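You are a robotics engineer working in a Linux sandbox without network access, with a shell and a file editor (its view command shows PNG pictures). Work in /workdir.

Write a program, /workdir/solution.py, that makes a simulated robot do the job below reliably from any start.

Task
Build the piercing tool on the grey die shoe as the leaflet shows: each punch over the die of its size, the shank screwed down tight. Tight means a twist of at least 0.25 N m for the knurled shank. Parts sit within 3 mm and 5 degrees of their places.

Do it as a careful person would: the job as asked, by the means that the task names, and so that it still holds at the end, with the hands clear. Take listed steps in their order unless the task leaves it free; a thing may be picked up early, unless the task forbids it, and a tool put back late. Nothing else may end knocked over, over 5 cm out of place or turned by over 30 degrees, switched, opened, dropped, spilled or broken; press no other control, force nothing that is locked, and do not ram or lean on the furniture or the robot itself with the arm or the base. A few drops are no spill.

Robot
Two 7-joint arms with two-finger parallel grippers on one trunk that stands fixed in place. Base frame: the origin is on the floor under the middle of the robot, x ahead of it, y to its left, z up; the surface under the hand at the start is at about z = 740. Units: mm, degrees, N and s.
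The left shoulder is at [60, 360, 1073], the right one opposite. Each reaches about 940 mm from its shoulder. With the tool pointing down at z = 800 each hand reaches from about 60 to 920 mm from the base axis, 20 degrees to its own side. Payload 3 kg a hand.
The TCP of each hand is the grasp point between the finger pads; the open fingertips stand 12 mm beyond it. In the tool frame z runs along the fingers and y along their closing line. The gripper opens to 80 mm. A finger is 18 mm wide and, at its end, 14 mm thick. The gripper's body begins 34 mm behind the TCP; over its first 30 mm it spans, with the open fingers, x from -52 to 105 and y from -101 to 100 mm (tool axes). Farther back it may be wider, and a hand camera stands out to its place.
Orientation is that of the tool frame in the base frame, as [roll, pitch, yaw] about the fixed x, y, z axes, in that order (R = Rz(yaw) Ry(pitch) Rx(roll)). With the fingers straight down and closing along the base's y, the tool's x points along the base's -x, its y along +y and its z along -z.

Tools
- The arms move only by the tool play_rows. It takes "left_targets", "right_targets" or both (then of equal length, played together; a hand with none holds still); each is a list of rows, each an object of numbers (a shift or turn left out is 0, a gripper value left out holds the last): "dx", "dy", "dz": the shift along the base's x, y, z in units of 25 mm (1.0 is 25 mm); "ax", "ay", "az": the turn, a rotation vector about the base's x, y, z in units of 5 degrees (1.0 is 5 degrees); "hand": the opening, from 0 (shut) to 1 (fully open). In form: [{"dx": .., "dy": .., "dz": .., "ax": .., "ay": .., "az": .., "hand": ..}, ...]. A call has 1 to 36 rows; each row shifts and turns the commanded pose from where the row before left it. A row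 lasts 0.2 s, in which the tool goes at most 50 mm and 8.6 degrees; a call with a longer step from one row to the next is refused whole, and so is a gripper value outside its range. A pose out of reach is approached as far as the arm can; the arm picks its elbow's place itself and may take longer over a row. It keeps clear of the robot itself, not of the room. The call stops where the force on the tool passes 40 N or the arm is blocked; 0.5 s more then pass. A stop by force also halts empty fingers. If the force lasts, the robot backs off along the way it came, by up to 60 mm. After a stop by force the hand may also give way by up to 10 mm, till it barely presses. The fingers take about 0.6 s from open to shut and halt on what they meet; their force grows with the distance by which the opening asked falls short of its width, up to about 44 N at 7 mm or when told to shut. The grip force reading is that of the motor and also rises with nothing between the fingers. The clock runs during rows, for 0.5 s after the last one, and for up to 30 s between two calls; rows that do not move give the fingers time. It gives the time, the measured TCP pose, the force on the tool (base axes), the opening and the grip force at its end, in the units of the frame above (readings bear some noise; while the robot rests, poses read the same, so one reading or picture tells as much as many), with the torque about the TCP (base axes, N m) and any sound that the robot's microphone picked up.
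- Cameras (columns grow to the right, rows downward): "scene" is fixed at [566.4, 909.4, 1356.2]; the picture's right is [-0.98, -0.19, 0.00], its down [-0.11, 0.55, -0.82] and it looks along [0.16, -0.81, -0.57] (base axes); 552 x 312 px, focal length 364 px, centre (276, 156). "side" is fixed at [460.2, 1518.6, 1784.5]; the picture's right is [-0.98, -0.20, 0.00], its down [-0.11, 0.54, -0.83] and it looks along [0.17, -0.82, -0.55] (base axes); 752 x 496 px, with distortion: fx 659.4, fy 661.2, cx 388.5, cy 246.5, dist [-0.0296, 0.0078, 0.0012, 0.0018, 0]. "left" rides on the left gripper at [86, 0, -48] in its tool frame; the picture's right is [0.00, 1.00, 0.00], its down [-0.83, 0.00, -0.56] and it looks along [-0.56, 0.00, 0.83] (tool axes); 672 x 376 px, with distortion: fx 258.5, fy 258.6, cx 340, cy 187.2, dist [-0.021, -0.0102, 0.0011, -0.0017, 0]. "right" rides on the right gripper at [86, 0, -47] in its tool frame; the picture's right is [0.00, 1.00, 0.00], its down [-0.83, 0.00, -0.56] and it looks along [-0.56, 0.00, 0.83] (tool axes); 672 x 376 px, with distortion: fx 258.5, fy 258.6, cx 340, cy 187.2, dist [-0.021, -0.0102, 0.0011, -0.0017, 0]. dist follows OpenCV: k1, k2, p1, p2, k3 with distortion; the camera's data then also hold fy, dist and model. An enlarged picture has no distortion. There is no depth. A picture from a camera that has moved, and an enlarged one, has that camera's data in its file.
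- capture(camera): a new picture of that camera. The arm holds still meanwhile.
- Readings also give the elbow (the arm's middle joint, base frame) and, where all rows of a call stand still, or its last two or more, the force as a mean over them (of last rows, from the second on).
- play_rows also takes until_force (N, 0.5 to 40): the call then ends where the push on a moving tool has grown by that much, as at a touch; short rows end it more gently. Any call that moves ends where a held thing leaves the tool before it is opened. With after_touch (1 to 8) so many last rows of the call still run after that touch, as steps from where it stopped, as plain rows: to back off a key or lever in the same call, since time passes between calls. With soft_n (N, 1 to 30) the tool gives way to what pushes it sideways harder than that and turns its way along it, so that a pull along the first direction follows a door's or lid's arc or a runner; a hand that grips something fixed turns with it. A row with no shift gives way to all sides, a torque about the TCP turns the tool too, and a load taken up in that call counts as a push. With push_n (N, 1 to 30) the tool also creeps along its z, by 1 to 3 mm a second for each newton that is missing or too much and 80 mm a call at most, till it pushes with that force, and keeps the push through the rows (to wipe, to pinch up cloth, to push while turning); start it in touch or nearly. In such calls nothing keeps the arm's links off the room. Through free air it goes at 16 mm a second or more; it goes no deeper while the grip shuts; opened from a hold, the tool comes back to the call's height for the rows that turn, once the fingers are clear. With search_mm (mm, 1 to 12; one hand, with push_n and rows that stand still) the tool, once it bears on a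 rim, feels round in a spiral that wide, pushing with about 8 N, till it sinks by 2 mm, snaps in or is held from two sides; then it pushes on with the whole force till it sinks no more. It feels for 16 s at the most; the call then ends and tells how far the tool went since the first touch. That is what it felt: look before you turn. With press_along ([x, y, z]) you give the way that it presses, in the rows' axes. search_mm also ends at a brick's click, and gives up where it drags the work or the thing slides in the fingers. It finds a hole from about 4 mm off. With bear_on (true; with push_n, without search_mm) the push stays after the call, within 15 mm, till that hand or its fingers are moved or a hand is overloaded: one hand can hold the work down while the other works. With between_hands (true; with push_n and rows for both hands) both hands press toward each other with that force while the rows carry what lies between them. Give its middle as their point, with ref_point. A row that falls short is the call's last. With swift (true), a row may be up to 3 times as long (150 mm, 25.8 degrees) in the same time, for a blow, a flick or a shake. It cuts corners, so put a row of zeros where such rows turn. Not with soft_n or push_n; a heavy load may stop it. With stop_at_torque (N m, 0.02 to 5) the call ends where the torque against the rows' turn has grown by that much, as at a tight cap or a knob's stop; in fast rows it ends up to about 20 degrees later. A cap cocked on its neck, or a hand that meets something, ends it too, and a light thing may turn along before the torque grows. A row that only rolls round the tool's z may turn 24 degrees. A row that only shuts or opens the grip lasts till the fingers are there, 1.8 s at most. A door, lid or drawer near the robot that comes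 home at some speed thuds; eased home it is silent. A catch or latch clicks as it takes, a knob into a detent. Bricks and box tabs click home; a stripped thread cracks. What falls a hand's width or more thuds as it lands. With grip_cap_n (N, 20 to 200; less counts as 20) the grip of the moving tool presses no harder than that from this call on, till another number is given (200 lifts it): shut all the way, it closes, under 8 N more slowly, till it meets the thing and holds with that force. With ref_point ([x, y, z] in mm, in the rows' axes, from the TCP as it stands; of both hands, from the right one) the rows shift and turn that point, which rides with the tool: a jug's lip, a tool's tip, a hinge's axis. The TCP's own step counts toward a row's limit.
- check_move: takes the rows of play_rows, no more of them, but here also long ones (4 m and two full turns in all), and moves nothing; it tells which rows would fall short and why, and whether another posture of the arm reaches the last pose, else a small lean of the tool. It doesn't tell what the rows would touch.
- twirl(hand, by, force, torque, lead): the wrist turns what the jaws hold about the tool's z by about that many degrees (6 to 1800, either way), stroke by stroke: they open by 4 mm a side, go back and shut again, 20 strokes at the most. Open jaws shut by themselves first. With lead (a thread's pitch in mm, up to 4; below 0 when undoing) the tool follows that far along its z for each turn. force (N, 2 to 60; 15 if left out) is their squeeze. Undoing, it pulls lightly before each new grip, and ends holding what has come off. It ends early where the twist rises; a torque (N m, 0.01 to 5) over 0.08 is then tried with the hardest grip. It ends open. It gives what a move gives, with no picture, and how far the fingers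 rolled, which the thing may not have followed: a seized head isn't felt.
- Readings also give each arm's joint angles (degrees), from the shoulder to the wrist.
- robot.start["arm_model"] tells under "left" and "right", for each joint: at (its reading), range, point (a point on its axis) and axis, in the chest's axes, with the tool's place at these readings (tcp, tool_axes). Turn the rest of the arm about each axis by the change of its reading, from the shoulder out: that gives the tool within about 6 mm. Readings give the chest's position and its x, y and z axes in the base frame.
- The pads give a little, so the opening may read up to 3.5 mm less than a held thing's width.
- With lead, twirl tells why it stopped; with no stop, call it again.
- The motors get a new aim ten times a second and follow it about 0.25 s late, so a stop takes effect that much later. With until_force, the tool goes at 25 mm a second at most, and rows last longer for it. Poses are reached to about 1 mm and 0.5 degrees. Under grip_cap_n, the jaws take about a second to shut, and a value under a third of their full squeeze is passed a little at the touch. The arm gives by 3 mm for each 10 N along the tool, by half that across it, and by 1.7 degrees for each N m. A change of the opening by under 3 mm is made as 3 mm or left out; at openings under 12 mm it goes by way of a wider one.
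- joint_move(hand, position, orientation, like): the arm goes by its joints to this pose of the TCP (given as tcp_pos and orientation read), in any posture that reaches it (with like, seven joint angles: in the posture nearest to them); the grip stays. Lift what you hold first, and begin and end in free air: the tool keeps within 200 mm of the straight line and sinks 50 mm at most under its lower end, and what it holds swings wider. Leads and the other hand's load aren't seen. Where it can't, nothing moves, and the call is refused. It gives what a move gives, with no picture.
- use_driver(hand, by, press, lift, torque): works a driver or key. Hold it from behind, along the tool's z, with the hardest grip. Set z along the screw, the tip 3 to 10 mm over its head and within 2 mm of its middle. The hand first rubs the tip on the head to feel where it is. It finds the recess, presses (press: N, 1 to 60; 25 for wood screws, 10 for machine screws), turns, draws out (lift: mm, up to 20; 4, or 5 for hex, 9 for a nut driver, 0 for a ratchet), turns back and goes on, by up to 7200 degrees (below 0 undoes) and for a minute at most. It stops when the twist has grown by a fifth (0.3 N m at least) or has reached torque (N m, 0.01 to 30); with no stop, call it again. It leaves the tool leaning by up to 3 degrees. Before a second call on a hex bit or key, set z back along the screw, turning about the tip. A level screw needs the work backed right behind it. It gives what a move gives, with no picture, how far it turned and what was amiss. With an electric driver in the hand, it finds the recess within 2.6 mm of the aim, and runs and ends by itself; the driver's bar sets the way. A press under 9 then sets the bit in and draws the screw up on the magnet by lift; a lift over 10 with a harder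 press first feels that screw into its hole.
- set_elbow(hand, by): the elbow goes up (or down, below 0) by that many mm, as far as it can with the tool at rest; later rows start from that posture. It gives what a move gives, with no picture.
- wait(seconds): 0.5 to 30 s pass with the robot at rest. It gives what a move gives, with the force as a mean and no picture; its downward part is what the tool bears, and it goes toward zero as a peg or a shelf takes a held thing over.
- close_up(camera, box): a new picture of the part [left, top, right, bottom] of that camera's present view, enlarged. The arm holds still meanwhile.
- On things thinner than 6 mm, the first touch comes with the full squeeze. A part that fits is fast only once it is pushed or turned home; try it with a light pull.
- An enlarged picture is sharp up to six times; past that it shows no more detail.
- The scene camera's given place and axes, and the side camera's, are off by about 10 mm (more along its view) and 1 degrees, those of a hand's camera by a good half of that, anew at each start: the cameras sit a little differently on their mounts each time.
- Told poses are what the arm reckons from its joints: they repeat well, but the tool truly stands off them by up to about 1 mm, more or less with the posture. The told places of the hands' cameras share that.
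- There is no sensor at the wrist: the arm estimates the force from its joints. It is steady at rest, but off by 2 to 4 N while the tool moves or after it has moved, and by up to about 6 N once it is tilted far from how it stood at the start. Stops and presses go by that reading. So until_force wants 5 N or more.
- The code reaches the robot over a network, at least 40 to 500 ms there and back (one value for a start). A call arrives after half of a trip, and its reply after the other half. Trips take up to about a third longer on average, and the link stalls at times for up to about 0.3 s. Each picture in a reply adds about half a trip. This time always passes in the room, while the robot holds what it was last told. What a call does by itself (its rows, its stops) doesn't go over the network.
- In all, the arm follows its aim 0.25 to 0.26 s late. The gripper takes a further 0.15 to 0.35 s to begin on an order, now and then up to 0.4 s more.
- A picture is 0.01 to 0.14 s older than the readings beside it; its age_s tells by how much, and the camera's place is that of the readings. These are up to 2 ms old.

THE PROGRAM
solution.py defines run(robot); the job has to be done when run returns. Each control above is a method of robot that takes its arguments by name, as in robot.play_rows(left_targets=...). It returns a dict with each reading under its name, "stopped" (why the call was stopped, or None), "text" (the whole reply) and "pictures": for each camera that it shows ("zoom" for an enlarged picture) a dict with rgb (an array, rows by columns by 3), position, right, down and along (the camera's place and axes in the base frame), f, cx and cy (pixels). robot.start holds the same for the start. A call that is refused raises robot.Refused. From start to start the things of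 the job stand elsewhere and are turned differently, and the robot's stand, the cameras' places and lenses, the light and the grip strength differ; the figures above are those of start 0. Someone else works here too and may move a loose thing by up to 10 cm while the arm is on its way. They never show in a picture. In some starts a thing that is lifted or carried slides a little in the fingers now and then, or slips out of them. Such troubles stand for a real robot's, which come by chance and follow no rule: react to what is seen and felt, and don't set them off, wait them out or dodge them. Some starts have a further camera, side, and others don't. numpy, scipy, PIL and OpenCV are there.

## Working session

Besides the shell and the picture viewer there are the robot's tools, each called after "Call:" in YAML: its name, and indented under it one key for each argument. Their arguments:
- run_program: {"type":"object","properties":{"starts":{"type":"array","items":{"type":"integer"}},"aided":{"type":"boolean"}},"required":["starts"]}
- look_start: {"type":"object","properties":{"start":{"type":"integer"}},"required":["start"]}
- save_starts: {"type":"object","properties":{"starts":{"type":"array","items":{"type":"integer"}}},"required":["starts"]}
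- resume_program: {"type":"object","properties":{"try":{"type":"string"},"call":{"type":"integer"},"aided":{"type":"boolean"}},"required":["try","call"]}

Start 0 reads:
time: 0.0
left_tcp_pos: [555.9, 358.4, 1005.3]
left_orientation: [180.0, 0.0, 179.9]
left_ft_force: [0.0, 0.0, 0.0]
left_moment: [0.0, 0.0, 0.0]
left_grip_width: 80.0
left_grip_force: 0.2
left_joint angles: [-0.4, -4.0, 0.5, 133.7, 0.1, 50.4, 0.1]
left_elbow: [120.1, 360.1, 1393.9]
right_tcp_pos: [576.0, -115.0, 1045.9]
right_orientation: [180.0, 0.0, -180.0]
right_ft_force: [0.0, 0.0, 0.0]
right_moment: [0.0, 0.0, 0.0]
right_grip_width: 80.0
right_grip_force: 0.1
right_joint angles: [20.4, 5.4, 5.1, 115.6, -0.6, 59.0, 25.8]
right_elbow: [161.8, -314.0, 1380.0]
chest position: [-0.1, 0.1, 1072.9]
chest axes: [[1.0, -0.0004, 0.0], [0.0004, 1.0, 0.0], [0.0, 0.0, 1.0]]
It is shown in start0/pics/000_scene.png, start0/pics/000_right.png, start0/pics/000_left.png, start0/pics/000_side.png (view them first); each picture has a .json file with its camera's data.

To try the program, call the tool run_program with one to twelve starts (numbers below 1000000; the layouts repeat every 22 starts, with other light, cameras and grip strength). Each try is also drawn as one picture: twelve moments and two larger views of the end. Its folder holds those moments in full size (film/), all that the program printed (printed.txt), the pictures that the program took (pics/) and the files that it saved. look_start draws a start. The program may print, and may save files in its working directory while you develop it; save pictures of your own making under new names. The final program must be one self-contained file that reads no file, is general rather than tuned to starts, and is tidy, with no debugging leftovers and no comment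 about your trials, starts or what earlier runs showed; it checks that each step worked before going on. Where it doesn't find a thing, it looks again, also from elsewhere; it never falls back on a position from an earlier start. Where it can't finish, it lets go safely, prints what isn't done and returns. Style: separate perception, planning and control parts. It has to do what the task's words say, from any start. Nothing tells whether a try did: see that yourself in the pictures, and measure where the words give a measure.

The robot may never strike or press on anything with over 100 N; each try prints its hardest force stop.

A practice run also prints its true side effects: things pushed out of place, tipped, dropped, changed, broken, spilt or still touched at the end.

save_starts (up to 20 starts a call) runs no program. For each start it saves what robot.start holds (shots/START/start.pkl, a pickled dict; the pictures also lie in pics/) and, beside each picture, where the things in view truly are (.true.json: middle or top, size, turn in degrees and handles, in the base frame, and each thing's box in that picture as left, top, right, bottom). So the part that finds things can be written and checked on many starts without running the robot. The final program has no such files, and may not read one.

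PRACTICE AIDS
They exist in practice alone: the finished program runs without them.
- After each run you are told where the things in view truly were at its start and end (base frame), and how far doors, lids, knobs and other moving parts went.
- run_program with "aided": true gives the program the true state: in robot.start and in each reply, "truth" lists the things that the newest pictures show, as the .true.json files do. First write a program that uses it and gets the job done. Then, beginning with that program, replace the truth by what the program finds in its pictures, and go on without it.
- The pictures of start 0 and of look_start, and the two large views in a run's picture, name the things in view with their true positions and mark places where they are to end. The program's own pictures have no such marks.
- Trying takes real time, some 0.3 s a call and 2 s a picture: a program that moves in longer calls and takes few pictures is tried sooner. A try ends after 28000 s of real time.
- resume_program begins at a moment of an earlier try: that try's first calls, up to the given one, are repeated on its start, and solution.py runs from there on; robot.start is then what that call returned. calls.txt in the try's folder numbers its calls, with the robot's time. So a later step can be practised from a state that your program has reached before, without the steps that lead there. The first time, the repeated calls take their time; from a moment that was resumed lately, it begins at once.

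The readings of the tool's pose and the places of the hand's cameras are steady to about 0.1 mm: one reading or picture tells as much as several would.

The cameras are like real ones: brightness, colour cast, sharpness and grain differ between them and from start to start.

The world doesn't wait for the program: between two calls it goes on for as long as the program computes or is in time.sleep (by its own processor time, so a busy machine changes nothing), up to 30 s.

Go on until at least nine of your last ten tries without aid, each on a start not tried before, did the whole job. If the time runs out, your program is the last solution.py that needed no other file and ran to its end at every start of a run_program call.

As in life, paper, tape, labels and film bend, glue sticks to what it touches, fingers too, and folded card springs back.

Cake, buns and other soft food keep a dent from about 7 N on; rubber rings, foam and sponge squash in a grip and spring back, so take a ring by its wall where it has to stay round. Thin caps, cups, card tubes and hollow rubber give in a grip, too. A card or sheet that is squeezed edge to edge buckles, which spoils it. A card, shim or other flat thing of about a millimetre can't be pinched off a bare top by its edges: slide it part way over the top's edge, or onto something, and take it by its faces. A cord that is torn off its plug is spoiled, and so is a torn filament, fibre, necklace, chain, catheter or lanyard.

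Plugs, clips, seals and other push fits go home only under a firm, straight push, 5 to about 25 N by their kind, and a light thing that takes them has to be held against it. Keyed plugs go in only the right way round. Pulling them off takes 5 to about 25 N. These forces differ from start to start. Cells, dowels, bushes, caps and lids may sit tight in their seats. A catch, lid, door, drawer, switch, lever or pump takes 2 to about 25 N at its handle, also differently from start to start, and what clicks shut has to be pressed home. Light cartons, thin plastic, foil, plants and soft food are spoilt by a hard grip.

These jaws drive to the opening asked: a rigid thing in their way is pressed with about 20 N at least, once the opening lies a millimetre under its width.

```bash
cd /workdir; ls -laR . | head -50; cat start0/pics/*.json; nproc; python3 -V
```

```text
.:
total 16
drwxr-xr-x  4 agent agent 4096 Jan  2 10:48 .
drwxr-xr-x 22 root  root  4096 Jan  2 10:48 ..
drwxr-xr-x  2 agent agent 4096 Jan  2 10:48 pics
drwxr-xr-x  3 agent agent 4096 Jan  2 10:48 start0

./pics:
total 8
drwxr-xr-x 2 agent agent 4096 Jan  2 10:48 .
drwxr-xr-x 4 agent agent 4096 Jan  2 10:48 ..

./start0:
total 12
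drwxr-xr-x 3 agent agent 4096 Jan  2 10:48 .
drwxr-xr-x 4 agent agent 4096 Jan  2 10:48 ..
drwxr-xr-x 2 agent agent 4096 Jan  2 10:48 pics

./start0/pics:
total 1568
drwxr-xr-x 2 agent agent   4096 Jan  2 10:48 .
drwxr-xr-x 3 agent agent   4096 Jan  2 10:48 ..
-rw-r--r-- 1 agent agent    273 Jan  1  1970 000_left.json
-rw-r--r-- 1 agent agent 380378 Jan  1  1970 000_left.png
-rw-r--r-- 1 agent agent    275 Jan  1  1970 000_right.json
-rw-r--r-- 1 agent agent 301551 Jan  1  1970 000_right.png
-rw-r--r-- 1 agent agent    194 Jan  1  1970 000_scene.json
-rw-r--r-- 1 agent agent 309190 Jan  1  1970 000_scene.png
-rw-r--r-- 1 agent agent    275 Jan  1  1970 000_side.json
-rw-r--r-- 1 agent agent 582991 Jan  1  1970 000_side.png
{"position": [470.7, 358.1, 1052.2], "right": [-0.0003, 1.0, -0.002], "down": [0.8272, 0.0013, 0.5621], "along": [0.5621, -0.0016, -0.8272], "f": 258.5, "cx": 340.0, "cy": 187.2, "fy": 258.6, "dist": [-0.021, -0.0102, 0.0011, -0.0017, 0], "model": "radial", "age_s": 0.044}{"position": [489.4, -114.8, 1094.1], "right": [-0.0001, 1.0, -0.0019], "down": [0.8269, 0.0012, 0.5624], "along": [0.5624, -0.0015, -0.8269], "f": 258.5, "cx": 340.0, "cy": 187.2, "fy": 258.6, "dist": [-0.021, -0.0102, 0.0011, -0.0017, 0], "model": "radial", "age_s": 0.029}{"position": [566.4, 909.4, 1356.2], "right": [-0.9809, -0.1946, 0.0], "down": [-0.11, 0.5547, -0.8248], "along": [0.1605, -0.809, -0.5655], "f": 364.0, "cx": 276.0, "cy": 156.0, "age_s": 0.027}{"position": [460.2, 1518.6, 1784.5], "right": [-0.9796, -0.201, 0.0], "down": [-0.1115, 0.5432, -0.8322], "along": [0.1673, -0.8152, -0.5545], "f": 659.4, "cx": 388.5, "cy": 246.5, "fy": 661.2, "dist": [-0.0296, 0.0078, 0.0012, 0.0018, 0], "model": "radial", "age_s": 0.042}2
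Python 3.13.15
```

View /workdir/start0/pics/000_scene.png

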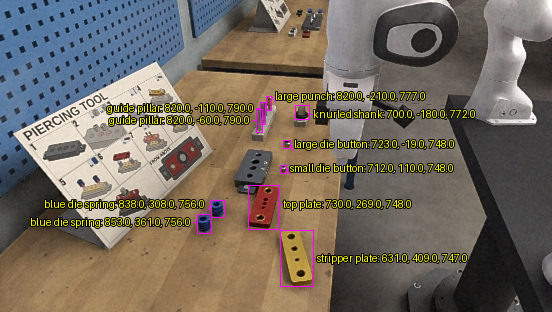

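View /workdir/start0/pics/000_right.png

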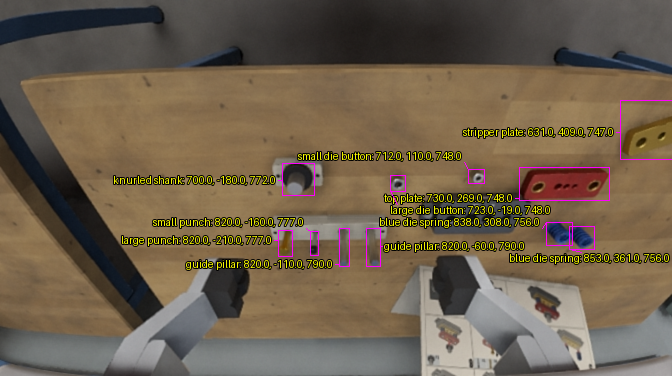

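View /workdir/start0/pics/000_left.png

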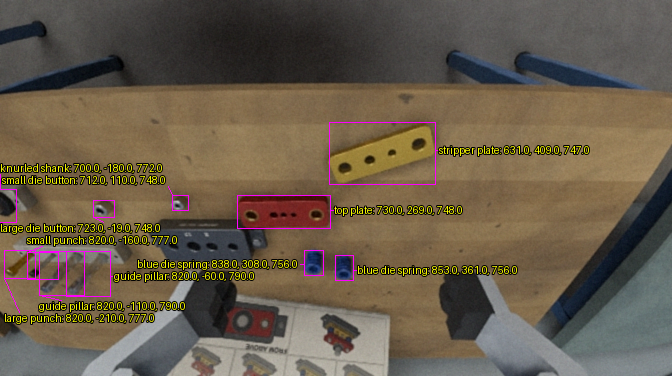

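View /workdir/start0/pics/000_side.png

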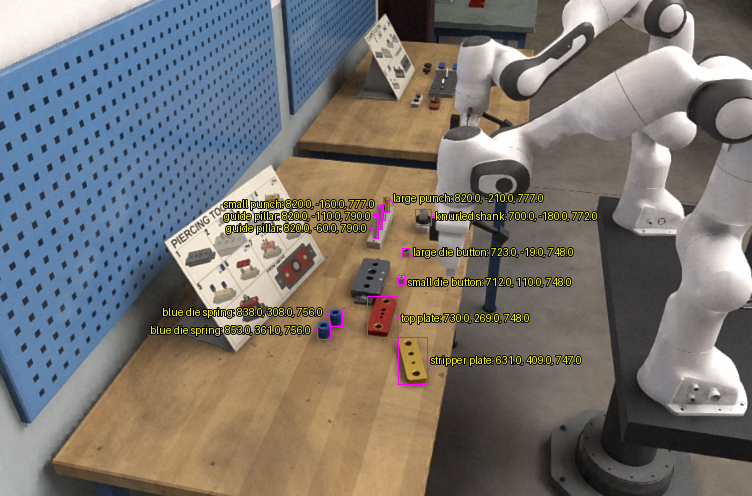

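Call:
save_starts:
  starts: [0,1,2,3,4,5,6,7,8,9,10,11,12,13,14,15,16,17,18,19]

```text
shots/0: start.pkl, pics/000_scene.true.json, pics/000_right.true.json, pics/000_left.true.json, pics/000_side.true.json
shots/1: start.pkl, pics/000_scene.true.json, pics/000_right.true.json, pics/000_left.true.json, pics/000_side.true.json
shots/2: start.pkl, pics/000_scene.true.json, pics/000_right.true.json, pics/000_left.true.json, pics/000_side.true.json
shots/3: start.pkl, pics/000_scene.true.json, pics/000_right.true.json, pics/000_left.true.json, pics/000_side.true.json
shots/4: start.pkl, pics/000_scene.true.json, pics/000_right.true.json, pics/000_left.true.json, pics/000_side.true.json
shots/5: start.pkl, pics/000_scene.true.json, pics/000_right.true.json, pics/000_left.true.json, pics/000_side.true.json
shots/6: start.pkl, pics/000_scene.true.json, pics/000_right.true.json, pics/000_left.true.json, pics/000_side.true.json
shots/7: start.pkl, pics/000_scene.true.json, pics/000_right.true.json, pics/000_left.true.json, pics/000_side.true.json
shots/8: start.pkl, pics/000_scene.true.json, pics/000_right.true.json, pics/000_left.true.json, pics/000_side.true.json
shots/9: start.pkl, pics/000_scene.true.json, pics/000_right.true.json, pics/000_left.true.json, pics/000_side.true.json
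shots/10: start.pkl, pics/000_scene.true.json, pics/000_right.true.json, pics/000_left.true.json, pics/000_side.true.json
shots/11: start.pkl, pics/000_scene.true.json, pics/000_right.true.json, pics/000_left.true.json, pics/000_side.true.json
shots/12: start.pkl, pics/000_scene.true.json, pics/000_right.true.json, pics/000_left.true.json, pics/000_side.true.json
shots/13: start.pkl, pics/000_scene.true.json, pics/000_right.true.json, pics/000_left.true.json, pics/000_side.true.json
shots/14: start.pkl, pics/000_scene.true.json, pics/000_right.true.json, pics/000_left.true.json, pics/000_side.true.json
shots/15: start.pkl, pics/000_scene.true.json, pics/000_right.true.json, pics/000_left.true.json, pics/000_side.true.json
shots/16: start.pkl, pics/000_scene.true.json, pics/000_right.true.json, pics/000_left.true.json, pics/000_side.true.json
shots/17: start.pkl, pics/000_scene.true.json, pics/000_right.true.json, pics/000_left.true.json, pics/000_side.true.json
shots/18: start.pkl, pics/000_scene.true.json, pics/000_right.true.json, pics/000_left.true.json, pics/000_side.true.json
shots/19: start.pkl, pics/000_scene.true.json, pics/000_right.true.json, pics/000_left.true.json, pics/000_side.true.json
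```

```bash
cd /workdir; ls -R shots | head -40; cat shots/0/pics/*left*.true.json; python3 -c "
import pickle
d=pickle.load(open('shots/0/start.pkl','rb'))
for k,v in d.items():
    if k!='pictures': print(k,':',v)
for k,v in d['pictures'].items(): print(k,{a:(b if a!='rgb' else b.shape) for a,b in v.items()})
"; pip list 2>/dev/null
```

```text
shots:
0
1
10
11
12
13
14
15
16
17
18
19
2
3
4
5
6
7
8
9

shots/0:
pics
start.pkl

shots/0/pics:
000_left.json
000_left.png
000_left.true.json
000_right.json
000_right.png
000_right.true.json
000_scene.json
000_scene.png
000_scene.true.json
000_side.json
000_side.png
000_side.true.json

{"time_s": 0.0, "things": [{"name": "stripper plate", "centre": [631.0, 409.0, 747.0], "size": [136.0, 44.0, 14.0], "yaw": -70.0, "tilt": 0, "foot_top_z": [740.0, 754.0], "box": [329, 122, 435, 184]}, {"name": "top plate", "centre": [730.0, 269.0, 748.0], "size": [136.0, 52.0, 16.0], "yaw": -89.0, "tilt": 0, "foot_top_z": [740.0, 756.0], "box": [237, 195, 330, 228]}, {"name": "guide pillar", "centre": [820.0, -60.0, 790.0], "size": [16.0, 16.0, 92.0], "yaw": -90.0, "tilt": 0, "foot_top_z": [744.0, 836.0], "box": [66, 251, 110, 296]}, {"name": "small die button", "centre": [712.0, 110.0, 748.0], "size": [18.0, 18.0, 16.0], "yaw": -68.0, "tilt": 0, "foot_top_z": [740.0, 756.0], "box": [172, 195, 188, 210]}, {"name": "blue die spring", "centre": [838.0, 308.0, 756.0], "size": [29.0, 29.0, 32.0], "yaw": -67.0, "tilt": 0, "foot_top_z": [740.0, 772.0], "box": [304, 250, 323, 275]}, {"name": "small punch", "centre": [820.0, -160.0, 777.0], "size": [13.0, 13.0, 66.0], "yaw": -90.0, "tilt": 0, "foot_top_z": [744.0, 810.0], "box": [27, 252, 58, 279]}, {"name": "guide pillar", "centre": [820.0, -110.0, 790.0], "size": [16.0, 16.0, 92.0], "yaw": -90.0, "tilt":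 0, "foot_top_z": [744.0, 836.0], "box": [39, 251, 84, 295]}, {"name": "large die button", "centre": [723.0, -19.0, 748.0], "size": [22.0, 22.0, 16.0], "yaw": -93.0, "tilt": 0, "foot_top_z": [740.0, 756.0], "box": [93, 200, 114, 217]}, {"name": "blue die spring", "centre": [853.0, 361.0, 756.0], "size": [29.0, 29.0, 32.0], "yaw": -76.0, "tilt": 0, "foot_top_z": [740.0, 772.0], "box": [335, 255, 353, 280]}, {"name": "large punch", "centre": [820.0, -210.0, 777.0], "size": [17.0, 17.0, 66.0], "yaw": -90.0, "tilt": 0, "foot_top_z": [744.0, 810.0], "box": [4, 250, 35, 278]}, {"name": "knurled shank", "centre": [700.0, -180.0, 772.0], "size": [48.0, 48.0, 52.0], "yaw": -90.0, "tilt": 0, "foot_top_z": [746.0, 798.0], "box": [-24, 189, 16, 222]}]}stopped : None
text : time: 0.0
left_tcp_pos: [555.9, 358.4, 1005.3]
left_orientation: [180.0, 0.0, 179.9]
left_ft_force: [0.0, 0.0, 0.0]
left_moment: [0.0, 0.0, 0.0]
left_grip_width: 80.0
left_grip_force: 0.2
left_joint angles: [-0.4, -4.0, 0.5, 133.7, 0.1, 50.4, 0.1]
left_elbow: [120.1, 360.1, 1393.9]
right_tcp_pos: [576.0, -115.0, 1045.9]
right_orientation: [180.0, 0.0, -180.0]
right_ft_force: [0.0, 0.0, 0.0]
right_moment: [0.0, 0.0, 0.0]
right_grip_width: 80.0
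right_grip_force: 0.1
right_joint angles: [20.4, 5.4, 5.1, 115.6, -0.6, 59.0, 25.8]
right_elbow: [161.8, -314.0, 1380.0]
chest position: [-0.1, 0.1, 1072.9]
chest axes: [[1.0, -0.0004, 0.0], [0.0004, 1.0, 0.0], [0.0, 0.0, 1.0]]
time : 0.0
left_tcp_pos : [555.9, 358.4, 1005.3]
left_orientation : [180.0, 0.0, 179.9]
left_ft_force : [0.0, 0.0, 0.0]
left_moment : [0.0, 0.0, 0.0]
left_grip_width : 80.0
left_grip_force : 0.2
left_joint angles : [-0.4, -4.0, 0.5, 133.7, 0.1, 50.4, 0.1]
left_elbow : [120.1, 360.1, 1393.9]
right_tcp_pos : [576.0, -115.0, 1045.9]
right_orientation : [180.0, 0.0, -180.0]
right_ft_force : [0.0, 0.0, 0.0]
right_moment : [0.0, 0.0, 0.0]
right_grip_width : 80.0
right_grip_force : 0.1
right_joint angles : [20.4, 5.4, 5.1, 115.6, -0.6, 59.0, 25.8]
right_elbow : [161.8, -314.0, 1380.0]
chest position : [-0.1, 0.1, 1072.9]
chest axes : [[1.0, -0.0004, 0.0], [0.0004, 1.0, 0.0], [0.0, 0.0, 1.0]]
arm_model : {'left': {'at': [-0.36, -4.03, 0.52, 133.7, 0.06, 50.38, 0.09], 'range': [[-164.0, 164.0], [-99.0, 99.0], [-164.0, 164.0], [6.0, 174.0], [-164.0, 164.0], [-33.0, 179.0], [-209.0, 119.0]], 'point': [[60.0, 360.0, 0.0], [60.0, 360.0, 0.0], [37.8, 359.9, 315.2], [120.1, 359.6, 321.0], [468.3, 358.8, 139.4], [468.3, 358.8, 139.4], [556.2, 358.5, 32.3]], 'axis': [[0.0, 0.0, -1.0], [-0.0063, 1.0, 0.0], [0.0703, 0.0004, -0.9975], [0.0028, 1.0, 0.0006], [-0.7698, 0.0018, 0.6383], [0.0021, 1.0, -0.0002], [0.0008, 0.0002, 1.0]], 'slides': [False, False, False, False, False, False, False], 'tcp': [556.2, 358.5, -67.7], 'tool_axes': [[-1.0, 0.0005, 0.0008], [0.0005, 1.0, -0.0002], [-0.0008, -0.0002, -1.0]]}, 'right': {'at': [20.45, 5.4, 5.09, 115.61, -0.57, 59.01, 25.83], 'range': [[-164.0, 164.0], [-99.0, 99.0], [-164.0, 164.0], [6.0, 174.0], [-164.0, 164.0], [-33.0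, 179.0], [-209.0, 119.0]], 'point': [[60.0, -360.0, 0.0], [60.0, -360.0, 0.0], [87.9, -349.6, 314.6], [162.0, -314.2, 306.9], [497.0, -153.1, 179.9], [497.0, -153.1, 179.9], [576.2, -114.8, 72.9]], 'axis': [[0.0, 0.0, 1.0], [-0.3493, 0.937, 0.0], [0.0882, 0.0329, 0.9956], [-0.4307, 0.9025, 0.0084], [0.7718, 0.3731, -0.5149], [-0.4353, 0.9003, -0.0001], [0.0001, -0.0001, -1.0]], 'slides': [False, False, False, False, False, False, False], 'tcp': [576.2, -114.8, -27.1], 'tool_axes': [[-1.0, 0.0004, -0.0001], [0.0004, 1.0, -0.0001], [0.0001, -0.0001, -1.0]]}}
scene {'position': array([ 566.4,  909.4, 1356.2]), 'right': array([-0.9809, -0.1946,  0.    ]), 'down': array([-0.11  ,  0.5547, -0.8248]), 'along': array([ 0.1605, -0.809 , -0.5655]), 'f': 364.0, 'cx': 276.0, 'cy': 156.0, 'age_s': 0.027, 'rgb': (312, 552, 3)}
right {'position': array([ 489.4, -114.8, 1094.1]), 'right': array([-1.0e-04,  1.0e+00, -1.9e-03]), 'down': array([0.8269, 0.0012, 0.5624]), 'along': array([ 0.5624, -0.0015, -0.8269]), 'f': 258.5, 'cx': 340.0, 'cy': 187.2, 'fy': 258.6, 'dist': array([-0.021 , -0.0102,  0.0011, -0.0017,  0.    ]), 'model': 'radial', 'age_s': 0.029, 'rgb': (376, 672, 3)}
left {'position': array([ 470.7,  358.1, 1052.2]), 'right': array([-3.e-04,  1.e+00, -2.e-03]), 'down': array([0.8272, 0.0013, 0.5621]), 'along': array([ 0.5621, -0.0016, -0.8272]), 'f': 258.5, 'cx': 340.0, 'cy': 187.2, 'fy': 258.6, 'dist': array([-0.021 , -0.0102,  0.0011, -0.0017,  0.    ]), 'model': 'radial', 'age_s': 0.044, 'rgb': (376, 672, 3)}
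side {'position': array([ 460.2, 1518.6, 1784.5]), 'right': array([-0.9796, -0.201 ,  0.    ]), 'down': array([-0.1115,  0.5432, -0.8322]), 'along': array([ 0.1673, -0.8152, -0.5545]), 'f': 659.4, 'cx': 388.5, 'cy': 246.5, 'fy': 661.2, 'dist': array([-0.0296,  0.0078,  0.0012,  0.0018,  0.    ]), 'model': 'radial', 'age_s': 0.042, 'rgb': (496, 752, 3)}
```

```bash
cd /workdir; python3 -c "
import pickle,json,glob
import numpy as np
for s in range(20):
    d=pickle.load(open(f'shots/{s}/start.pkl','rb'))
    print('=====',s,list(d['pictures']), d['left_tcp_pos'],d['left_orientation'],d['right_tcp_pos'],d['right_orientation'],d['chest position'],d['chest axes'][0])
    T={}
    for f in glob.glob(f'shots/{s}/pics/*.true.json'):
        for t in json.load(open(f))['things']:
            T[(t['name'],tuple(t['centre']))]=t
    for k in sorted(T): t=T[k]; print('   ',t['name'],t['centre'],t['size'],t['yaw'],t['foot_top_z'])
"; python3 -c "import cv2,scipy,numpy;print(cv2.__version__,scipy.__version__,numpy.__version__)"; python3 -c "import torch" ; python3 -c "import sklearn"; python3 -c "import matplotlib"
```

```text
===== 0 ['scene', 'right', 'left', 'side'] [555.9, 358.4, 1005.3] [180.0, 0.0, 179.9] [576.0, -115.0, 1045.9] [180.0, 0.0, -180.0] [-0.1, 0.1, 1072.9] [1.0, -0.0004, 0.0]
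    blue die spring [838.0, 308.0, 756.0] [29.0, 29.0, 32.0] -67.0 [740.0, 772.0]
    blue die spring [853.0, 361.0, 756.0] [29.0, 29.0, 32.0] -76.0 [740.0, 772.0]
    guide pillar [820.0, -110.0, 790.0] [16.0, 16.0, 92.0] -90.0 [744.0, 836.0]
    guide pillar [820.0, -60.0, 790.0] [16.0, 16.0, 92.0] -90.0 [744.0, 836.0]
    knurled shank [700.0, -180.0, 772.0] [48.0, 48.0, 52.0] -90.0 [746.0, 798.0]
    large die button [723.0, -19.0, 748.0] [22.0, 22.0, 16.0] -93.0 [740.0, 756.0]
    large punch [820.0, -210.0, 777.0] [17.0, 17.0, 66.0] -90.0 [744.0, 810.0]
    small die button [712.0, 110.0, 748.0] [18.0, 18.0, 16.0] -68.0 [740.0, 756.0]
    small punch [820.0, -160.0, 777.0] [13.0, 13.0, 66.0] -90.0 [744.0, 810.0]
    stripper plate [631.0, 409.0, 747.0] [136.0, 44.0, 14.0] -70.0 [740.0, 754.0]
    top plate [730.0, 269.0, 748.0] [136.0, 52.0, 16.0] -89.0 [740.0, 756.0]
===== 1 ['scene', 'right', 'left', 'side'] [466.4, 290.4, 998.0] [-180.0, 0.0, 179.9] [631.7, -239.8, 996.9] [180.0, 0.0, 179.9] [0.1, 0.1, 1073.0] [1.0, -0.0004, 0.0]
    blue die spring [743.0, 226.0, 756.0] [29.0, 29.0, 32.0] -111.0 [740.0, 772.0]
    blue die spring [856.0, 269.0, 756.0] [29.0, 29.0, 32.0] -112.0 [740.0, 772.0]
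    guide pillar [820.0, -110.0, 790.0] [16.0, 16.0, 92.0] -90.0 [744.0, 836.0]
    guide pillar [820.0, -60.0, 790.0] [16.0, 16.0, 92.0] -90.0 [744.0, 836.0]
    knurled shank [700.0, -180.0, 772.0] [48.0, 48.0, 52.0] -90.0 [746.0, 798.0]
    large die button [676.0, 32.0, 748.0] [22.0, 22.0, 16.0] -117.0 [740.0, 756.0]
    large punch [820.0, -210.0, 777.0] [17.0, 17.0, 66.0] -90.0 [744.0, 810.0]
    small die button [627.0, -33.0, 748.0] [18.0, 18.0, 16.0] -118.0 [740.0, 756.0]
    small punch [820.0, -160.0, 777.0] [13.0, 13.0, 66.0] -90.0 [744.0, 810.0]
    stripper plate [617.0, 305.0, 747.0] [136.0, 44.0, 14.0] -89.0 [740.0, 754.0]
    top plate [690.0, 331.0, 748.0] [136.0, 52.0, 16.0] -88.0 [740.0, 756.0]
===== 2 ['scene', 'right', 'left', 'side'] [509.4, 303.0, 1073.3] [180.0, 0.0, 179.9] [553.8, -178.3, 1057.3] [180.0, 0.0, 179.9] [0.1, 0.0, 1073.1] [1.0, -0.0004, 0.0]
    blue die spring [746.0, 230.0, 756.0] [29.0, 29.0, 32.0] -112.0 [740.0, 772.0]
    blue die spring [855.0, 374.0, 756.0] [29.0, 29.0, 32.0] -75.0 [740.0, 772.0]
    guide pillar [820.0, -110.0, 790.0] [16.0, 16.0, 92.0] -90.0 [744.0, 836.0]
    guide pillar [820.0, -60.0, 790.0] [16.0, 16.0, 92.0] -90.0 [744.0, 836.0]
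    knurled shank [700.0, -180.0, 772.0] [48.0, 48.0, 52.0] -90.0 [746.0, 798.0]
    large die button [639.0, -109.0, 748.0] [22.0, 22.0, 16.0] -100.0 [740.0, 756.0]
    large punch [820.0, -210.0, 777.0] [17.0, 17.0, 66.0] -90.0 [744.0, 810.0]
    small die button [702.0, -32.0, 748.0] [18.0, 18.0, 16.0] -100.0 [740.0, 756.0]
    small punch [820.0, -160.0, 777.0] [13.0, 13.0, 66.0] -90.0 [744.0, 810.0]
    stripper plate [674.0, 290.0, 747.0] [136.0, 44.0, 14.0] -78.0 [740.0, 754.0]
    top plate [778.0, 420.0, 748.0] [136.0, 52.0, 16.0] -90.0 [740.0, 756.0]
===== 3 ['scene', 'right', 'left', 'side'] [534.7, 299.5, 1086.1] [180.0, 0.0, 179.9] [408.8, -593.5, 986.6] [180.0, 0.0, -179.9] [0.2, 0.1, 1073.1] [1.0, -0.0004, 0.0]
    blue die spring [824.0, 434.0, 756.0] [29.0, 29.0, 32.0] -64.0 [740.0, 772.0]
    blue die spring [865.0, 316.0, 756.0] [29.0, 29.0, 32.0] -56.0 [740.0, 772.0]
    guide pillar [820.0, -110.0, 790.0] [16.0, 16.0, 92.0] -90.0 [744.0, 836.0]
    guide pillar [820.0, -60.0, 790.0] [16.0, 16.0, 92.0] -90.0 [744.0, 836.0]
    knurled shank [700.0, -180.0, 772.0] [48.0, 48.0, 52.0] -90.0 [746.0, 798.0]
    large die button [698.0, -16.0, 748.0] [22.0, 22.0, 16.0] -90.0 [740.0, 756.0]
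    large punch [820.0, -210.0, 777.0] [17.0, 17.0, 66.0] -90.0 [744.0, 810.0]
    small die button [721.0, 54.0, 748.0] [18.0, 18.0, 16.0] -84.0 [740.0, 756.0]
    small punch [820.0, -160.0, 777.0] [13.0, 13.0, 66.0] -90.0 [744.0, 810.0]
    stripper plate [617.0, 345.0, 747.0] [136.0, 44.0, 14.0] -68.0 [740.0, 754.0]
    top plate [729.0, 333.0, 748.0] [136.0, 52.0, 16.0] -112.0 [740.0, 756.0]
===== 4 ['scene', 'right', 'left', 'side'] [439.9, 328.8, 990.3] [180.0, 0.1, 179.9] [589.7, -147.9, 1042.3] [180.0, 0.0, 180.0] [0.1, 0.1, 1073.1] [1.0, -0.0004, 0.0]
    blue die spring [848.0, 302.0, 756.0] [29.0, 29.0, 32.0] -108.0 [740.0, 772.0]
    blue die spring [857.0, 429.0, 756.0] [29.0, 29.0, 32.0] -112.0 [740.0, 772.0]
    guide pillar [820.0, -110.0, 790.0] [16.0, 16.0, 92.0] -90.0 [744.0, 836.0]
    guide pillar [820.0, -60.0, 790.0] [16.0, 16.0, 92.0] -90.0 [744.0, 836.0]
    knurled shank [700.0, -180.0, 772.0] [48.0, 48.0, 52.0] -90.0 [746.0, 798.0]
    large die button [724.0, 26.0, 748.0] [22.0, 22.0, 16.0] -95.0 [740.0, 756.0]
    large punch [820.0, -210.0, 777.0] [17.0, 17.0, 66.0] -90.0 [744.0, 810.0]
    small die button [631.0, 78.0, 748.0] [18.0, 18.0, 16.0] -90.0 [740.0, 756.0]
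    small punch [820.0, -160.0, 777.0] [13.0, 13.0, 66.0] -90.0 [744.0, 810.0]
    stripper plate [671.0, 412.0, 747.0] [136.0, 44.0, 14.0] -111.0 [740.0, 754.0]
    top plate [766.0, 322.0, 748.0] [136.0, 52.0, 16.0] -89.0 [740.0, 756.0]
===== 5 ['scene', 'right', 'left', 'side'] [510.9, 338.2, 1003.9] [-180.0, 0.0, -180.0] [579.6, -169.3, 1018.6] [180.0, 0.0, -180.0] [0.1, -0.1, 1072.9] [1.0, -0.0004, 0.0]
    blue die spring [750.0, 441.0, 756.0] [29.0, 29.0, 32.0] -112.0 [740.0, 772.0]
    blue die spring [827.0, 318.0, 756.0] [29.0, 29.0, 32.0] -75.0 [740.0, 772.0]
    guide pillar [820.0, -110.0, 790.0] [16.0, 16.0, 92.0] -90.0 [744.0, 836.0]
    guide pillar [820.0, -60.0, 790.0] [16.0, 16.0, 92.0] -90.0 [744.0, 836.0]
    knurled shank [700.0, -180.0, 772.0] [48.0, 48.0, 52.0] -90.0 [746.0, 798.0]
    large die button [585.0, 22.0, 748.0] [22.0, 22.0, 16.0] -96.0 [740.0, 756.0]
    large punch [820.0, -210.0, 777.0] [17.0, 17.0, 66.0] -90.0 [744.0, 810.0]
    small die button [613.0, -23.0, 748.0] [18.0, 18.0, 16.0] -102.0 [740.0, 756.0]
    small punch [820.0, -160.0, 777.0] [13.0, 13.0, 66.0] -90.0 [744.0, 810.0]
    stripper plate [675.0, 410.0, 747.0] [136.0, 44.0, 14.0] -80.0 [740.0, 754.0]
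    top plate [702.0, 250.0, 748.0] [136.0, 52.0, 16.0] -57.0 [740.0, 756.0]
===== 6 ['scene', 'right', 'left', 'side'] [543.5, 418.2, 1075.2] [-180.0, 0.0, -180.0] [640.4, -212.9, 1074.8] [180.0, 0.0, 180.0] [-0.1, 0.0, 1073.0] [1.0, -0.0004, 0.0]
    blue die spring [840.0, 454.0, 756.0] [29.0, 29.0, 32.0] -72.0 [740.0, 772.0]
    blue die spring [845.0, 270.0, 756.0] [29.0, 29.0, 32.0] -54.0 [740.0, 772.0]
    guide pillar [820.0, -110.0, 790.0] [16.0, 16.0, 92.0] -90.0 [744.0, 836.0]
    guide pillar [820.0, -60.0, 790.0] [16.0, 16.0, 92.0] -90.0 [744.0, 836.0]
    knurled shank [700.0, -180.0, 772.0] [48.0, 48.0, 52.0] -90.0 [746.0, 798.0]
    large die button [770.0, -109.0, 748.0] [22.0, 22.0, 16.0] -116.0 [740.0, 756.0]
    large punch [820.0, -210.0, 777.0] [17.0, 17.0, 66.0] -90.0 [744.0, 810.0]
    small die button [663.0, -88.0, 748.0] [18.0, 18.0, 16.0] -124.0 [740.0, 756.0]
    small punch [820.0, -160.0, 777.0] [13.0, 13.0, 66.0] -90.0 [744.0, 810.0]
    stripper plate [670.0, 391.0, 747.0] [136.0, 44.0, 14.0] -71.0 [740.0, 754.0]
    top plate [771.0, 313.0, 748.0] [136.0, 52.0, 16.0] -90.0 [740.0, 756.0]
===== 7 ['scene', 'right', 'left', 'side'] [460.3, 250.9, 1079.0] [180.0, 0.0, 180.0] [401.8, -604.3, 1006.1] [180.0, 0.0, 180.0] [-0.1, -0.0, 1072.9] [1.0, 0.0, 0.0]
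    blue die spring [814.0, 276.0, 756.0] [29.0, 29.0, 32.0] -100.0 [740.0, 772.0]
    blue die spring [862.0, 382.0, 756.0] [29.0, 29.0, 32.0] -74.0 [740.0, 772.0]
    guide pillar [820.0, -110.0, 790.0] [16.0, 16.0, 92.0] -90.0 [744.0, 836.0]
    guide pillar [820.0, -60.0, 790.0] [16.0, 16.0, 92.0] -90.0 [744.0, 836.0]
    knurled shank [700.0, -180.0, 772.0] [48.0, 48.0, 52.0] -90.0 [746.0, 798.0]
    large die button [667.0, -66.0, 748.0] [22.0, 22.0, 16.0] -93.0 [740.0, 756.0]
    large punch [820.0, -210.0, 777.0] [17.0, 17.0, 66.0] -90.0 [744.0, 810.0]
    small die button [765.0, -25.0, 748.0] [18.0, 18.0, 16.0] -101.0 [740.0, 756.0]
    small punch [820.0, -160.0, 777.0] [13.0, 13.0, 66.0] -90.0 [744.0, 810.0]
    stripper plate [654.0, 273.0, 747.0] [136.0, 44.0, 14.0] -89.0 [740.0, 754.0]
    top plate [769.0, 418.0, 748.0] [136.0, 52.0, 16.0] -109.0 [740.0, 756.0]
===== 8 ['scene', 'right', 'left', 'side'] [505.1, 382.0, 1042.0] [180.0, 0.0, 180.0] [618.9, -154.3, 1065.8] [-180.0, -0.1, 179.9] [-0.1, -0.0, 1072.7] [1.0, -0.0004, 0.0]
    blue die spring [825.0, 429.0, 756.0] [29.0, 29.0, 32.0] -84.0 [740.0, 772.0]
    blue die spring [866.0, 316.0, 756.0] [29.0, 29.0, 32.0] -71.0 [740.0, 772.0]
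    guide pillar [820.0, -110.0, 790.0] [16.0, 16.0, 92.0] -90.0 [744.0, 836.0]
    guide pillar [820.0, -60.0, 790.0] [16.0, 16.0, 92.0] -90.0 [744.0, 836.0]
    knurled shank [700.0, -180.0, 772.0] [48.0, 48.0, 52.0] -90.0 [746.0, 798.0]
    large die button [601.0, 58.0, 748.0] [22.0, 22.0, 16.0] -80.0 [740.0, 756.0]
    large punch [820.0, -210.0, 777.0] [17.0, 17.0, 66.0] -90.0 [744.0, 810.0]
    small die button [692.0, -57.0, 748.0] [18.0, 18.0, 16.0] -83.0 [740.0, 756.0]
    small punch [820.0, -160.0, 777.0] [13.0, 13.0, 66.0] -90.0 [744.0, 810.0]
    stripper plate [614.0, 370.0, 747.0] [136.0, 44.0, 14.0] -79.0 [740.0, 754.0]
    top plate [724.0, 372.0, 748.0] [136.0, 52.0, 16.0] -109.0 [740.0, 756.0]
===== 9 ['scene', 'right', 'left', 'side'] [458.3, 327.1, 1054.9] [-180.0, 0.1, 179.9] [625.5, -140.0, 1080.3] [-179.9, 0.0, -180.0] [-0.0, -0.3, 1072.9] [1.0, -0.0004, 0.0]
    blue die spring [800.0, 429.0, 756.0] [29.0, 29.0, 32.0] -64.0 [740.0, 772.0]
    blue die spring [854.0, 305.0, 756.0] [29.0, 29.0, 32.0] -126.0 [740.0, 772.0]
    guide pillar [820.0, -110.0, 790.0] [16.0, 16.0, 92.0] -90.0 [744.0, 836.0]
    guide pillar [820.0, -60.0, 790.0] [16.0, 16.0, 92.0] -90.0 [744.0, 836.0]
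    knurled shank [700.0, -180.0, 772.0] [48.0, 48.0, 52.0] -90.0 [746.0, 798.0]
    large die button [737.0, -8.0, 748.0] [22.0, 22.0, 16.0] -59.0 [740.0, 756.0]
    large punch [820.0, -210.0, 777.0] [17.0, 17.0, 66.0] -90.0 [744.0, 810.0]
    small die button [710.0, 85.0, 748.0] [18.0, 18.0, 16.0] -101.0 [740.0, 756.0]
    small punch [820.0, -160.0, 777.0] [13.0, 13.0, 66.0] -90.0 [744.0, 810.0]
    stripper plate [599.0, 323.0, 747.0] [136.0, 44.0, 14.0] -91.0 [740.0, 754.0]
    top plate [739.0, 289.0, 748.0] [136.0, 52.0, 16.0] -122.0 [740.0, 756.0]
===== 10 ['scene', 'right', 'left', 'side'] [517.6, 352.0, 992.7] [180.0, 0.0, 180.0] [582.1, -104.3, 1023.4] [-180.0, 0.1, 179.9] [-0.0, 0.1, 1072.9] [1.0, -0.0004, 0.0]
    blue die spring [748.0, 264.0, 756.0] [29.0, 29.0, 32.0] -72.0 [740.0, 772.0]
    blue die spring [775.0, 433.0, 756.0] [29.0, 29.0, 32.0] -108.0 [740.0, 772.0]
    guide pillar [820.0, -110.0, 790.0] [16.0, 16.0, 92.0] -90.0 [744.0, 836.0]
    guide pillar [820.0, -60.0, 790.0] [16.0, 16.0, 92.0] -90.0 [744.0, 836.0]
    knurled shank [700.0, -180.0, 772.0] [48.0, 48.0, 52.0] -90.0 [746.0, 798.0]
    large die button [639.0, -126.0, 748.0] [22.0, 22.0, 16.0] -110.0 [740.0, 756.0]
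    large punch [820.0, -210.0, 777.0] [17.0, 17.0, 66.0] -90.0 [744.0, 810.0]
    small die button [747.0, -44.0, 748.0] [18.0, 18.0, 16.0] -75.0 [740.0, 756.0]
    small punch [820.0, -160.0, 777.0] [13.0, 13.0, 66.0] -90.0 [744.0, 810.0]
    stripper plate [655.0, 422.0, 747.0] [136.0, 44.0, 14.0] -83.0 [740.0, 754.0]
    top plate [631.0, 231.0, 748.0] [136.0, 52.0, 16.0] -105.0 [740.0, 756.0]
===== 11 ['scene', 'right', 'left', 'side'] [470.1, 355.2, 998.4] [180.0, 0.1, 179.9] [522.0, -160.2, 1056.2] [180.0, 0.0, -180.0] [-0.0, 0.0, 1073.0] [1.0, -0.0004, 0.0]
    blue die spring [853.0, 318.0, 756.0] [29.0, 29.0, 32.0] -69.0 [740.0, 772.0]
    blue die spring [862.0, 389.0, 756.0] [29.0, 29.0, 32.0] -109.0 [740.0, 772.0]
    guide pillar [820.0, -110.0, 790.0] [16.0, 16.0, 92.0] -90.0 [744.0, 836.0]
    guide pillar [820.0, -60.0, 790.0] [16.0, 16.0, 92.0] -90.0 [744.0, 836.0]
    knurled shank [700.0, -180.0, 772.0] [48.0, 48.0, 52.0] -90.0 [746.0, 798.0]
    large die button [598.0, -2.0, 748.0] [22.0, 22.0, 16.0] -104.0 [740.0, 756.0]
    large punch [820.0, -210.0, 777.0] [17.0, 17.0, 66.0] -90.0 [744.0, 810.0]
    small die button [707.0, 56.0, 748.0] [18.0, 18.0, 16.0] -70.0 [740.0, 756.0]
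    small punch [820.0, -160.0, 777.0] [13.0, 13.0, 66.0] -90.0 [744.0, 810.0]
    stripper plate [632.0, 351.0, 747.0] [136.0, 44.0, 14.0] -91.0 [740.0, 754.0]
    top plate [750.0, 369.0, 748.0] [136.0, 52.0, 16.0] -110.0 [740.0, 756.0]
===== 12 ['scene', 'right', 'left', 'side'] [533.4, 217.8, 1024.3] [180.0, 0.0, 179.9] [461.0, -724.5, 984.4] [-179.9, 0.1, -179.9] [-0.3, -0.0, 1073.0] [1.0, 0.0, 0.0]
    blue die spring [843.0, 183.0, 756.0] [29.0, 29.0, 32.0] -64.0 [740.0, 772.0]
    blue die spring [921.0, 219.0, 756.0] [29.0, 29.0, 32.0] -70.0 [740.0, 772.0]
    guide pillar [820.0, -210.0, 790.0] [16.0, 16.0, 92.0] -90.0 [744.0, 836.0]
    guide pillar [820.0, -160.0, 790.0] [16.0, 16.0, 92.0] -90.0 [744.0, 836.0]
    knurled shank [700.0, -280.0, 772.0] [48.0, 48.0, 52.0] -90.0 [746.0, 798.0]
    large die button [644.0, -57.0, 748.0] [22.0, 22.0, 16.0] -110.0 [740.0, 756.0]
    large punch [820.0, -310.0, 777.0] [17.0, 17.0, 66.0] -90.0 [744.0, 810.0]
    small die button [635.0, -10.0, 748.0] [18.0, 18.0, 16.0] -123.0 [740.0, 756.0]
    small punch [820.0, -260.0, 777.0] [13.0, 13.0, 66.0] -90.0 [744.0, 810.0]
    stripper plate [648.0, 279.0, 747.0] [136.0, 44.0, 14.0] -79.0 [740.0, 754.0]
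    top plate [754.0, 204.0, 748.0] [136.0, 52.0, 16.0] -77.0 [740.0, 756.0]
===== 13 ['scene', 'right', 'left', 'side'] [592.4, 298.8, 1038.4] [-180.0, 0.0, 180.0] [603.1, -128.6, 1023.1] [180.0, 0.0, -180.0] [0.0, 0.1, 1073.0] [1.0, 0.0, 0.0]
    blue die spring [852.0, 230.0, 756.0] [29.0, 29.0, 32.0] -72.0 [740.0, 772.0]
    blue die spring [853.0, 412.0, 756.0] [29.0, 29.0, 32.0] -59.0 [740.0, 772.0]
    guide pillar [820.0, -110.0, 790.0] [16.0, 16.0, 92.0] -90.0 [744.0, 836.0]
    guide pillar [820.0, -60.0, 790.0] [16.0, 16.0, 92.0] -90.0 [744.0, 836.0]
    knurled shank [700.0, -180.0, 772.0] [48.0, 48.0, 52.0] -90.0 [746.0, 798.0]
    large die button [738.0, 27.0, 748.0] [22.0, 22.0, 16.0] -72.0 [740.0, 756.0]
    large punch [820.0, -210.0, 777.0] [17.0, 17.0, 66.0] -90.0 [744.0, 810.0]
    small die button [648.0, -4.0, 748.0] [18.0, 18.0, 16.0] -118.0 [740.0, 756.0]
    small punch [820.0, -160.0, 777.0] [13.0, 13.0, 66.0] -90.0 [744.0, 810.0]
    stripper plate [624.0, 299.0, 747.0] [136.0, 44.0, 14.0] -110.0 [740.0, 754.0]
    top plate [785.0, 361.0, 748.0] [136.0, 52.0, 16.0] -96.0 [740.0, 756.0]
===== 14 ['scene', 'right', 'left', 'side'] [539.3, 271.6, 1087.9] [-180.0, 0.0, -180.0] [573.6, -192.3, 989.1] [180.0, 0.0, 180.0] [0.1, -0.0, 1073.0] [1.0, 0.0, 0.0]
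    blue die spring [769.0, 433.0, 756.0] [29.0, 29.0, 32.0] -115.0 [740.0, 772.0]
    blue die spring [856.0, 345.0, 756.0] [29.0, 29.0, 32.0] -80.0 [740.0, 772.0]
    guide pillar [820.0, -110.0, 790.0] [16.0, 16.0, 92.0] -90.0 [744.0, 836.0]
    guide pillar [820.0, -60.0, 790.0] [16.0, 16.0, 92.0] -90.0 [744.0, 836.0]
    knurled shank [700.0, -180.0, 772.0] [48.0, 48.0, 52.0] -90.0 [746.0, 798.0]
    large die button [745.0, -30.0, 748.0] [22.0, 22.0, 16.0] -76.0 [740.0, 756.0]
    large punch [820.0, -210.0, 777.0] [17.0, 17.0, 66.0] -90.0 [744.0, 810.0]
    small die button [613.0, 5.0, 748.0] [18.0, 18.0, 16.0] -91.0 [740.0, 756.0]
    small punch [820.0, -160.0, 777.0] [13.0, 13.0, 66.0] -90.0 [744.0, 810.0]
    stripper plate [646.0, 268.0, 747.0] [136.0, 44.0, 14.0] -62.0 [740.0, 754.0]
    top plate [753.0, 298.0, 748.0] [136.0, 52.0, 16.0] -101.0 [740.0, 756.0]
===== 15 ['scene', 'right', 'left', 'side'] [565.7, 357.8, 1022.8] [180.0, 0.0, 180.0] [645.9, -191.0, 1076.0] [180.0, 0.2, 179.9] [0.1, 0.1, 1073.1] [1.0, -0.0004, 0.0]
    blue die spring [789.0, 266.0, 756.0] [29.0, 29.0, 32.0] -119.0 [740.0, 772.0]
    blue die spring [862.0, 372.0, 756.0] [29.0, 29.0, 32.0] -103.0 [740.0, 772.0]
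    guide pillar [820.0, -110.0, 790.0] [16.0, 16.0, 92.0] -90.0 [744.0, 836.0]
    guide pillar [820.0, -60.0, 790.0] [16.0, 16.0, 92.0] -90.0 [744.0, 836.0]
    knurled shank [700.0, -180.0, 772.0] [48.0, 48.0, 52.0] -90.0 [746.0, 798.0]
    large die button [611.0, 32.0, 748.0] [22.0, 22.0, 16.0] -65.0 [740.0, 756.0]
    large punch [820.0, -210.0, 777.0] [17.0, 17.0, 66.0] -90.0 [744.0, 810.0]
    small die button [695.0, 64.0, 748.0] [18.0, 18.0, 16.0] -107.0 [740.0, 756.0]
    small punch [820.0, -160.0, 777.0] [13.0, 13.0, 66.0] -90.0 [744.0, 810.0]
    stripper plate [634.0, 329.0, 747.0] [136.0, 44.0, 14.0] -121.0 [740.0, 754.0]
    top plate [779.0, 377.0, 748.0] [136.0, 52.0, 16.0] -68.0 [740.0, 756.0]
===== 16 ['scene', 'right', 'left', 'side'] [503.5, 270.4, 994.9] [180.0, -0.1, -180.0] [568.4, -175.8, 1083.4] [180.0, 0.0, 179.9] [0.0, 0.0, 1073.0] [1.0, -0.0004, 0.0]
    blue die spring [821.0, 280.0, 756.0] [29.0, 29.0, 32.0] -104.0 [740.0, 772.0]
    blue die spring [833.0, 439.0, 756.0] [29.0, 29.0, 32.0] -99.0 [740.0, 772.0]
    guide pillar [820.0, -110.0, 790.0] [16.0, 16.0, 92.0] -90.0 [744.0, 836.0]
    guide pillar [820.0, -60.0, 790.0] [16.0, 16.0, 92.0] -90.0 [744.0, 836.0]
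    knurled shank [700.0, -180.0, 772.0] [48.0, 48.0, 52.0] -90.0 [746.0, 798.0]
    large die button [723.0, -17.0, 748.0] [22.0, 22.0, 16.0] -120.0 [740.0, 756.0]
    large punch [820.0, -210.0, 777.0] [17.0, 17.0, 66.0] -90.0 [744.0, 810.0]
    small die button [780.0, -45.0, 748.0] [18.0, 18.0, 16.0] -112.0 [740.0, 756.0]
    small punch [820.0, -160.0, 777.0] [13.0, 13.0, 66.0] -90.0 [744.0, 810.0]
    stripper plate [629.0, 318.0, 747.0] [136.0, 44.0, 14.0] -65.0 [740.0, 754.0]
    top plate [754.0, 402.0, 748.0] [136.0, 52.0, 16.0] -103.0 [740.0, 756.0]
===== 17 ['scene', 'right', 'left', 'side'] [591.1, 349.5, 1000.1] [-180.0, 0.0, 180.0] [646.3, -136.7, 1061.7] [180.0, 0.0, -180.0] [-0.1, 0.1, 1073.0] [1.0, 0.0, 0.0]
    blue die spring [789.0, 327.0, 756.0] [29.0, 29.0, 32.0] -71.0 [740.0, 772.0]
    blue die spring [815.0, 450.0, 756.0] [29.0, 29.0, 32.0] -117.0 [740.0, 772.0]
    guide pillar [820.0, -110.0, 790.0] [16.0, 16.0, 92.0] -90.0 [744.0, 836.0]
    guide pillar [820.0, -60.0, 790.0] [16.0, 16.0, 92.0] -90.0 [744.0, 836.0]
    knurled shank [700.0, -180.0, 772.0] [48.0, 48.0, 52.0] -90.0 [746.0, 798.0]
    large die button [749.0, 25.0, 748.0] [22.0, 22.0, 16.0] -56.0 [740.0, 756.0]
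    large punch [820.0, -210.0, 777.0] [17.0, 17.0, 66.0] -90.0 [744.0, 810.0]
    small die button [703.0, 36.0, 748.0] [18.0, 18.0, 16.0] -62.0 [740.0, 756.0]
    small punch [820.0, -160.0, 777.0] [13.0, 13.0, 66.0] -90.0 [744.0, 810.0]
    stripper plate [644.0, 282.0, 747.0] [136.0, 44.0, 14.0] -86.0 [740.0, 754.0]
    top plate [725.0, 292.0, 748.0] [136.0, 52.0, 16.0] -91.0 [740.0, 756.0]
===== 18 ['scene', 'right', 'left', 'side'] [493.0, 356.4, 1049.0] [-179.9, 0.0, 179.9] [406.1, -597.8, 991.1] [180.0, 0.0, -180.0] [-0.0, 0.1, 1072.9] [1.0, 0.0, 0.0]
    blue die spring [842.0, 348.0, 756.0] [29.0, 29.0, 32.0] -120.0 [740.0, 772.0]
    blue die spring [863.0, 418.0, 756.0] [29.0, 29.0, 32.0] -110.0 [740.0, 772.0]
    guide pillar [820.0, -110.0, 790.0] [16.0, 16.0, 92.0] -90.0 [744.0, 836.0]
    guide pillar [820.0, -60.0, 790.0] [16.0, 16.0, 92.0] -90.0 [744.0, 836.0]
    knurled shank [700.0, -180.0, 772.0] [48.0, 48.0, 52.0] -90.0 [746.0, 798.0]
    large die button [578.0, -63.0, 748.0] [22.0, 22.0, 16.0] -86.0 [740.0, 756.0]
    large punch [820.0, -210.0, 777.0] [17.0, 17.0, 66.0] -90.0 [744.0, 810.0]
    small die button [604.0, 87.0, 748.0] [18.0, 18.0, 16.0] -128.0 [740.0, 756.0]
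    small punch [820.0, -160.0, 777.0] [13.0, 13.0, 66.0] -90.0 [744.0, 810.0]
    stripper plate [617.0, 267.0, 747.0] [136.0, 44.0, 14.0] -80.0 [740.0, 754.0]
    top plate [729.0, 308.0, 748.0] [136.0, 52.0, 16.0] -57.0 [740.0, 756.0]
===== 19 ['scene', 'right', 'left', 'side'] [536.8, 330.5, 1054.5] [-179.9, 0.0, 179.9] [638.2, -183.7, 1036.1] [-180.0, 0.0, -180.0] [-0.1, -0.0, 1073.1] [1.0, -0.0004, 0.0]
    blue die spring [814.0, 301.0, 756.0] [29.0, 29.0, 32.0] -76.0 [740.0, 772.0]
    blue die spring [827.0, 226.0, 756.0] [29.0, 29.0, 32.0] -117.0 [740.0, 772.0]
    guide pillar [820.0, -110.0, 790.0] [16.0, 16.0, 92.0] -90.0 [744.0, 836.0]
    guide pillar [820.0, -60.0, 790.0] [16.0, 16.0, 92.0] -90.0 [744.0, 836.0]
    knurled shank [700.0, -180.0, 772.0] [48.0, 48.0, 52.0] -90.0 [746.0, 798.0]
    large die button [640.0, -83.0, 748.0] [22.0, 22.0, 16.0] -84.0 [740.0, 756.0]
    large punch [820.0, -210.0, 777.0] [17.0, 17.0, 66.0] -90.0 [744.0, 810.0]
    small die button [710.0, -36.0, 748.0] [18.0, 18.0, 16.0] -85.0 [740.0, 756.0]
    small punch [820.0, -160.0, 777.0] [13.0, 13.0, 66.0] -90.0 [744.0, 810.0]
    stripper plate [652.0, 419.0, 747.0] [136.0, 44.0, 14.0] -77.0 [740.0, 754.0]
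    top plate [734.0, 298.0, 748.0] [136.0, 52.0, 16.0] -89.0 [740.0, 756.0]
4.12.0 1.16.1 2.3.5Traceback (most recent call last):
  File "<string>", line 1, in <module>
    import torch
ModuleNotFoundError: No module named 'torch'
Traceback (most recent call last):
  File "<string>", line 1, in <module>
    import sklearn
ModuleNotFoundError: No module named 'sklearn'
Traceback (most recent call last):
  File "<string>", line 1, in <module>
    import matplotlib
ModuleNotFoundError: No module named 'matplotlib'
```

```bash
cd /workdir; mkdir -p v; python3 -c "
import cv2,numpy as np
for k,rng in enumerate([range(0,10),range(10,20)]):
    ims=[cv2.resize(cv2.imread(f'shots/{s}/pics/000_scene.png'),(552,312)) for s in rng]
    for s,i in zip(rng,ims): cv2.putText(i,str(s),(5,20),0,0.7,(0,255,255),2)
    ims+= [ims[0]*0]*2
    cv2.imwrite(f'v/scenes{k}.png',np.vstack([np.hstack(ims[i:i+3]) for i in range(0,12,3)]))
"
```

```text
(no output)
```

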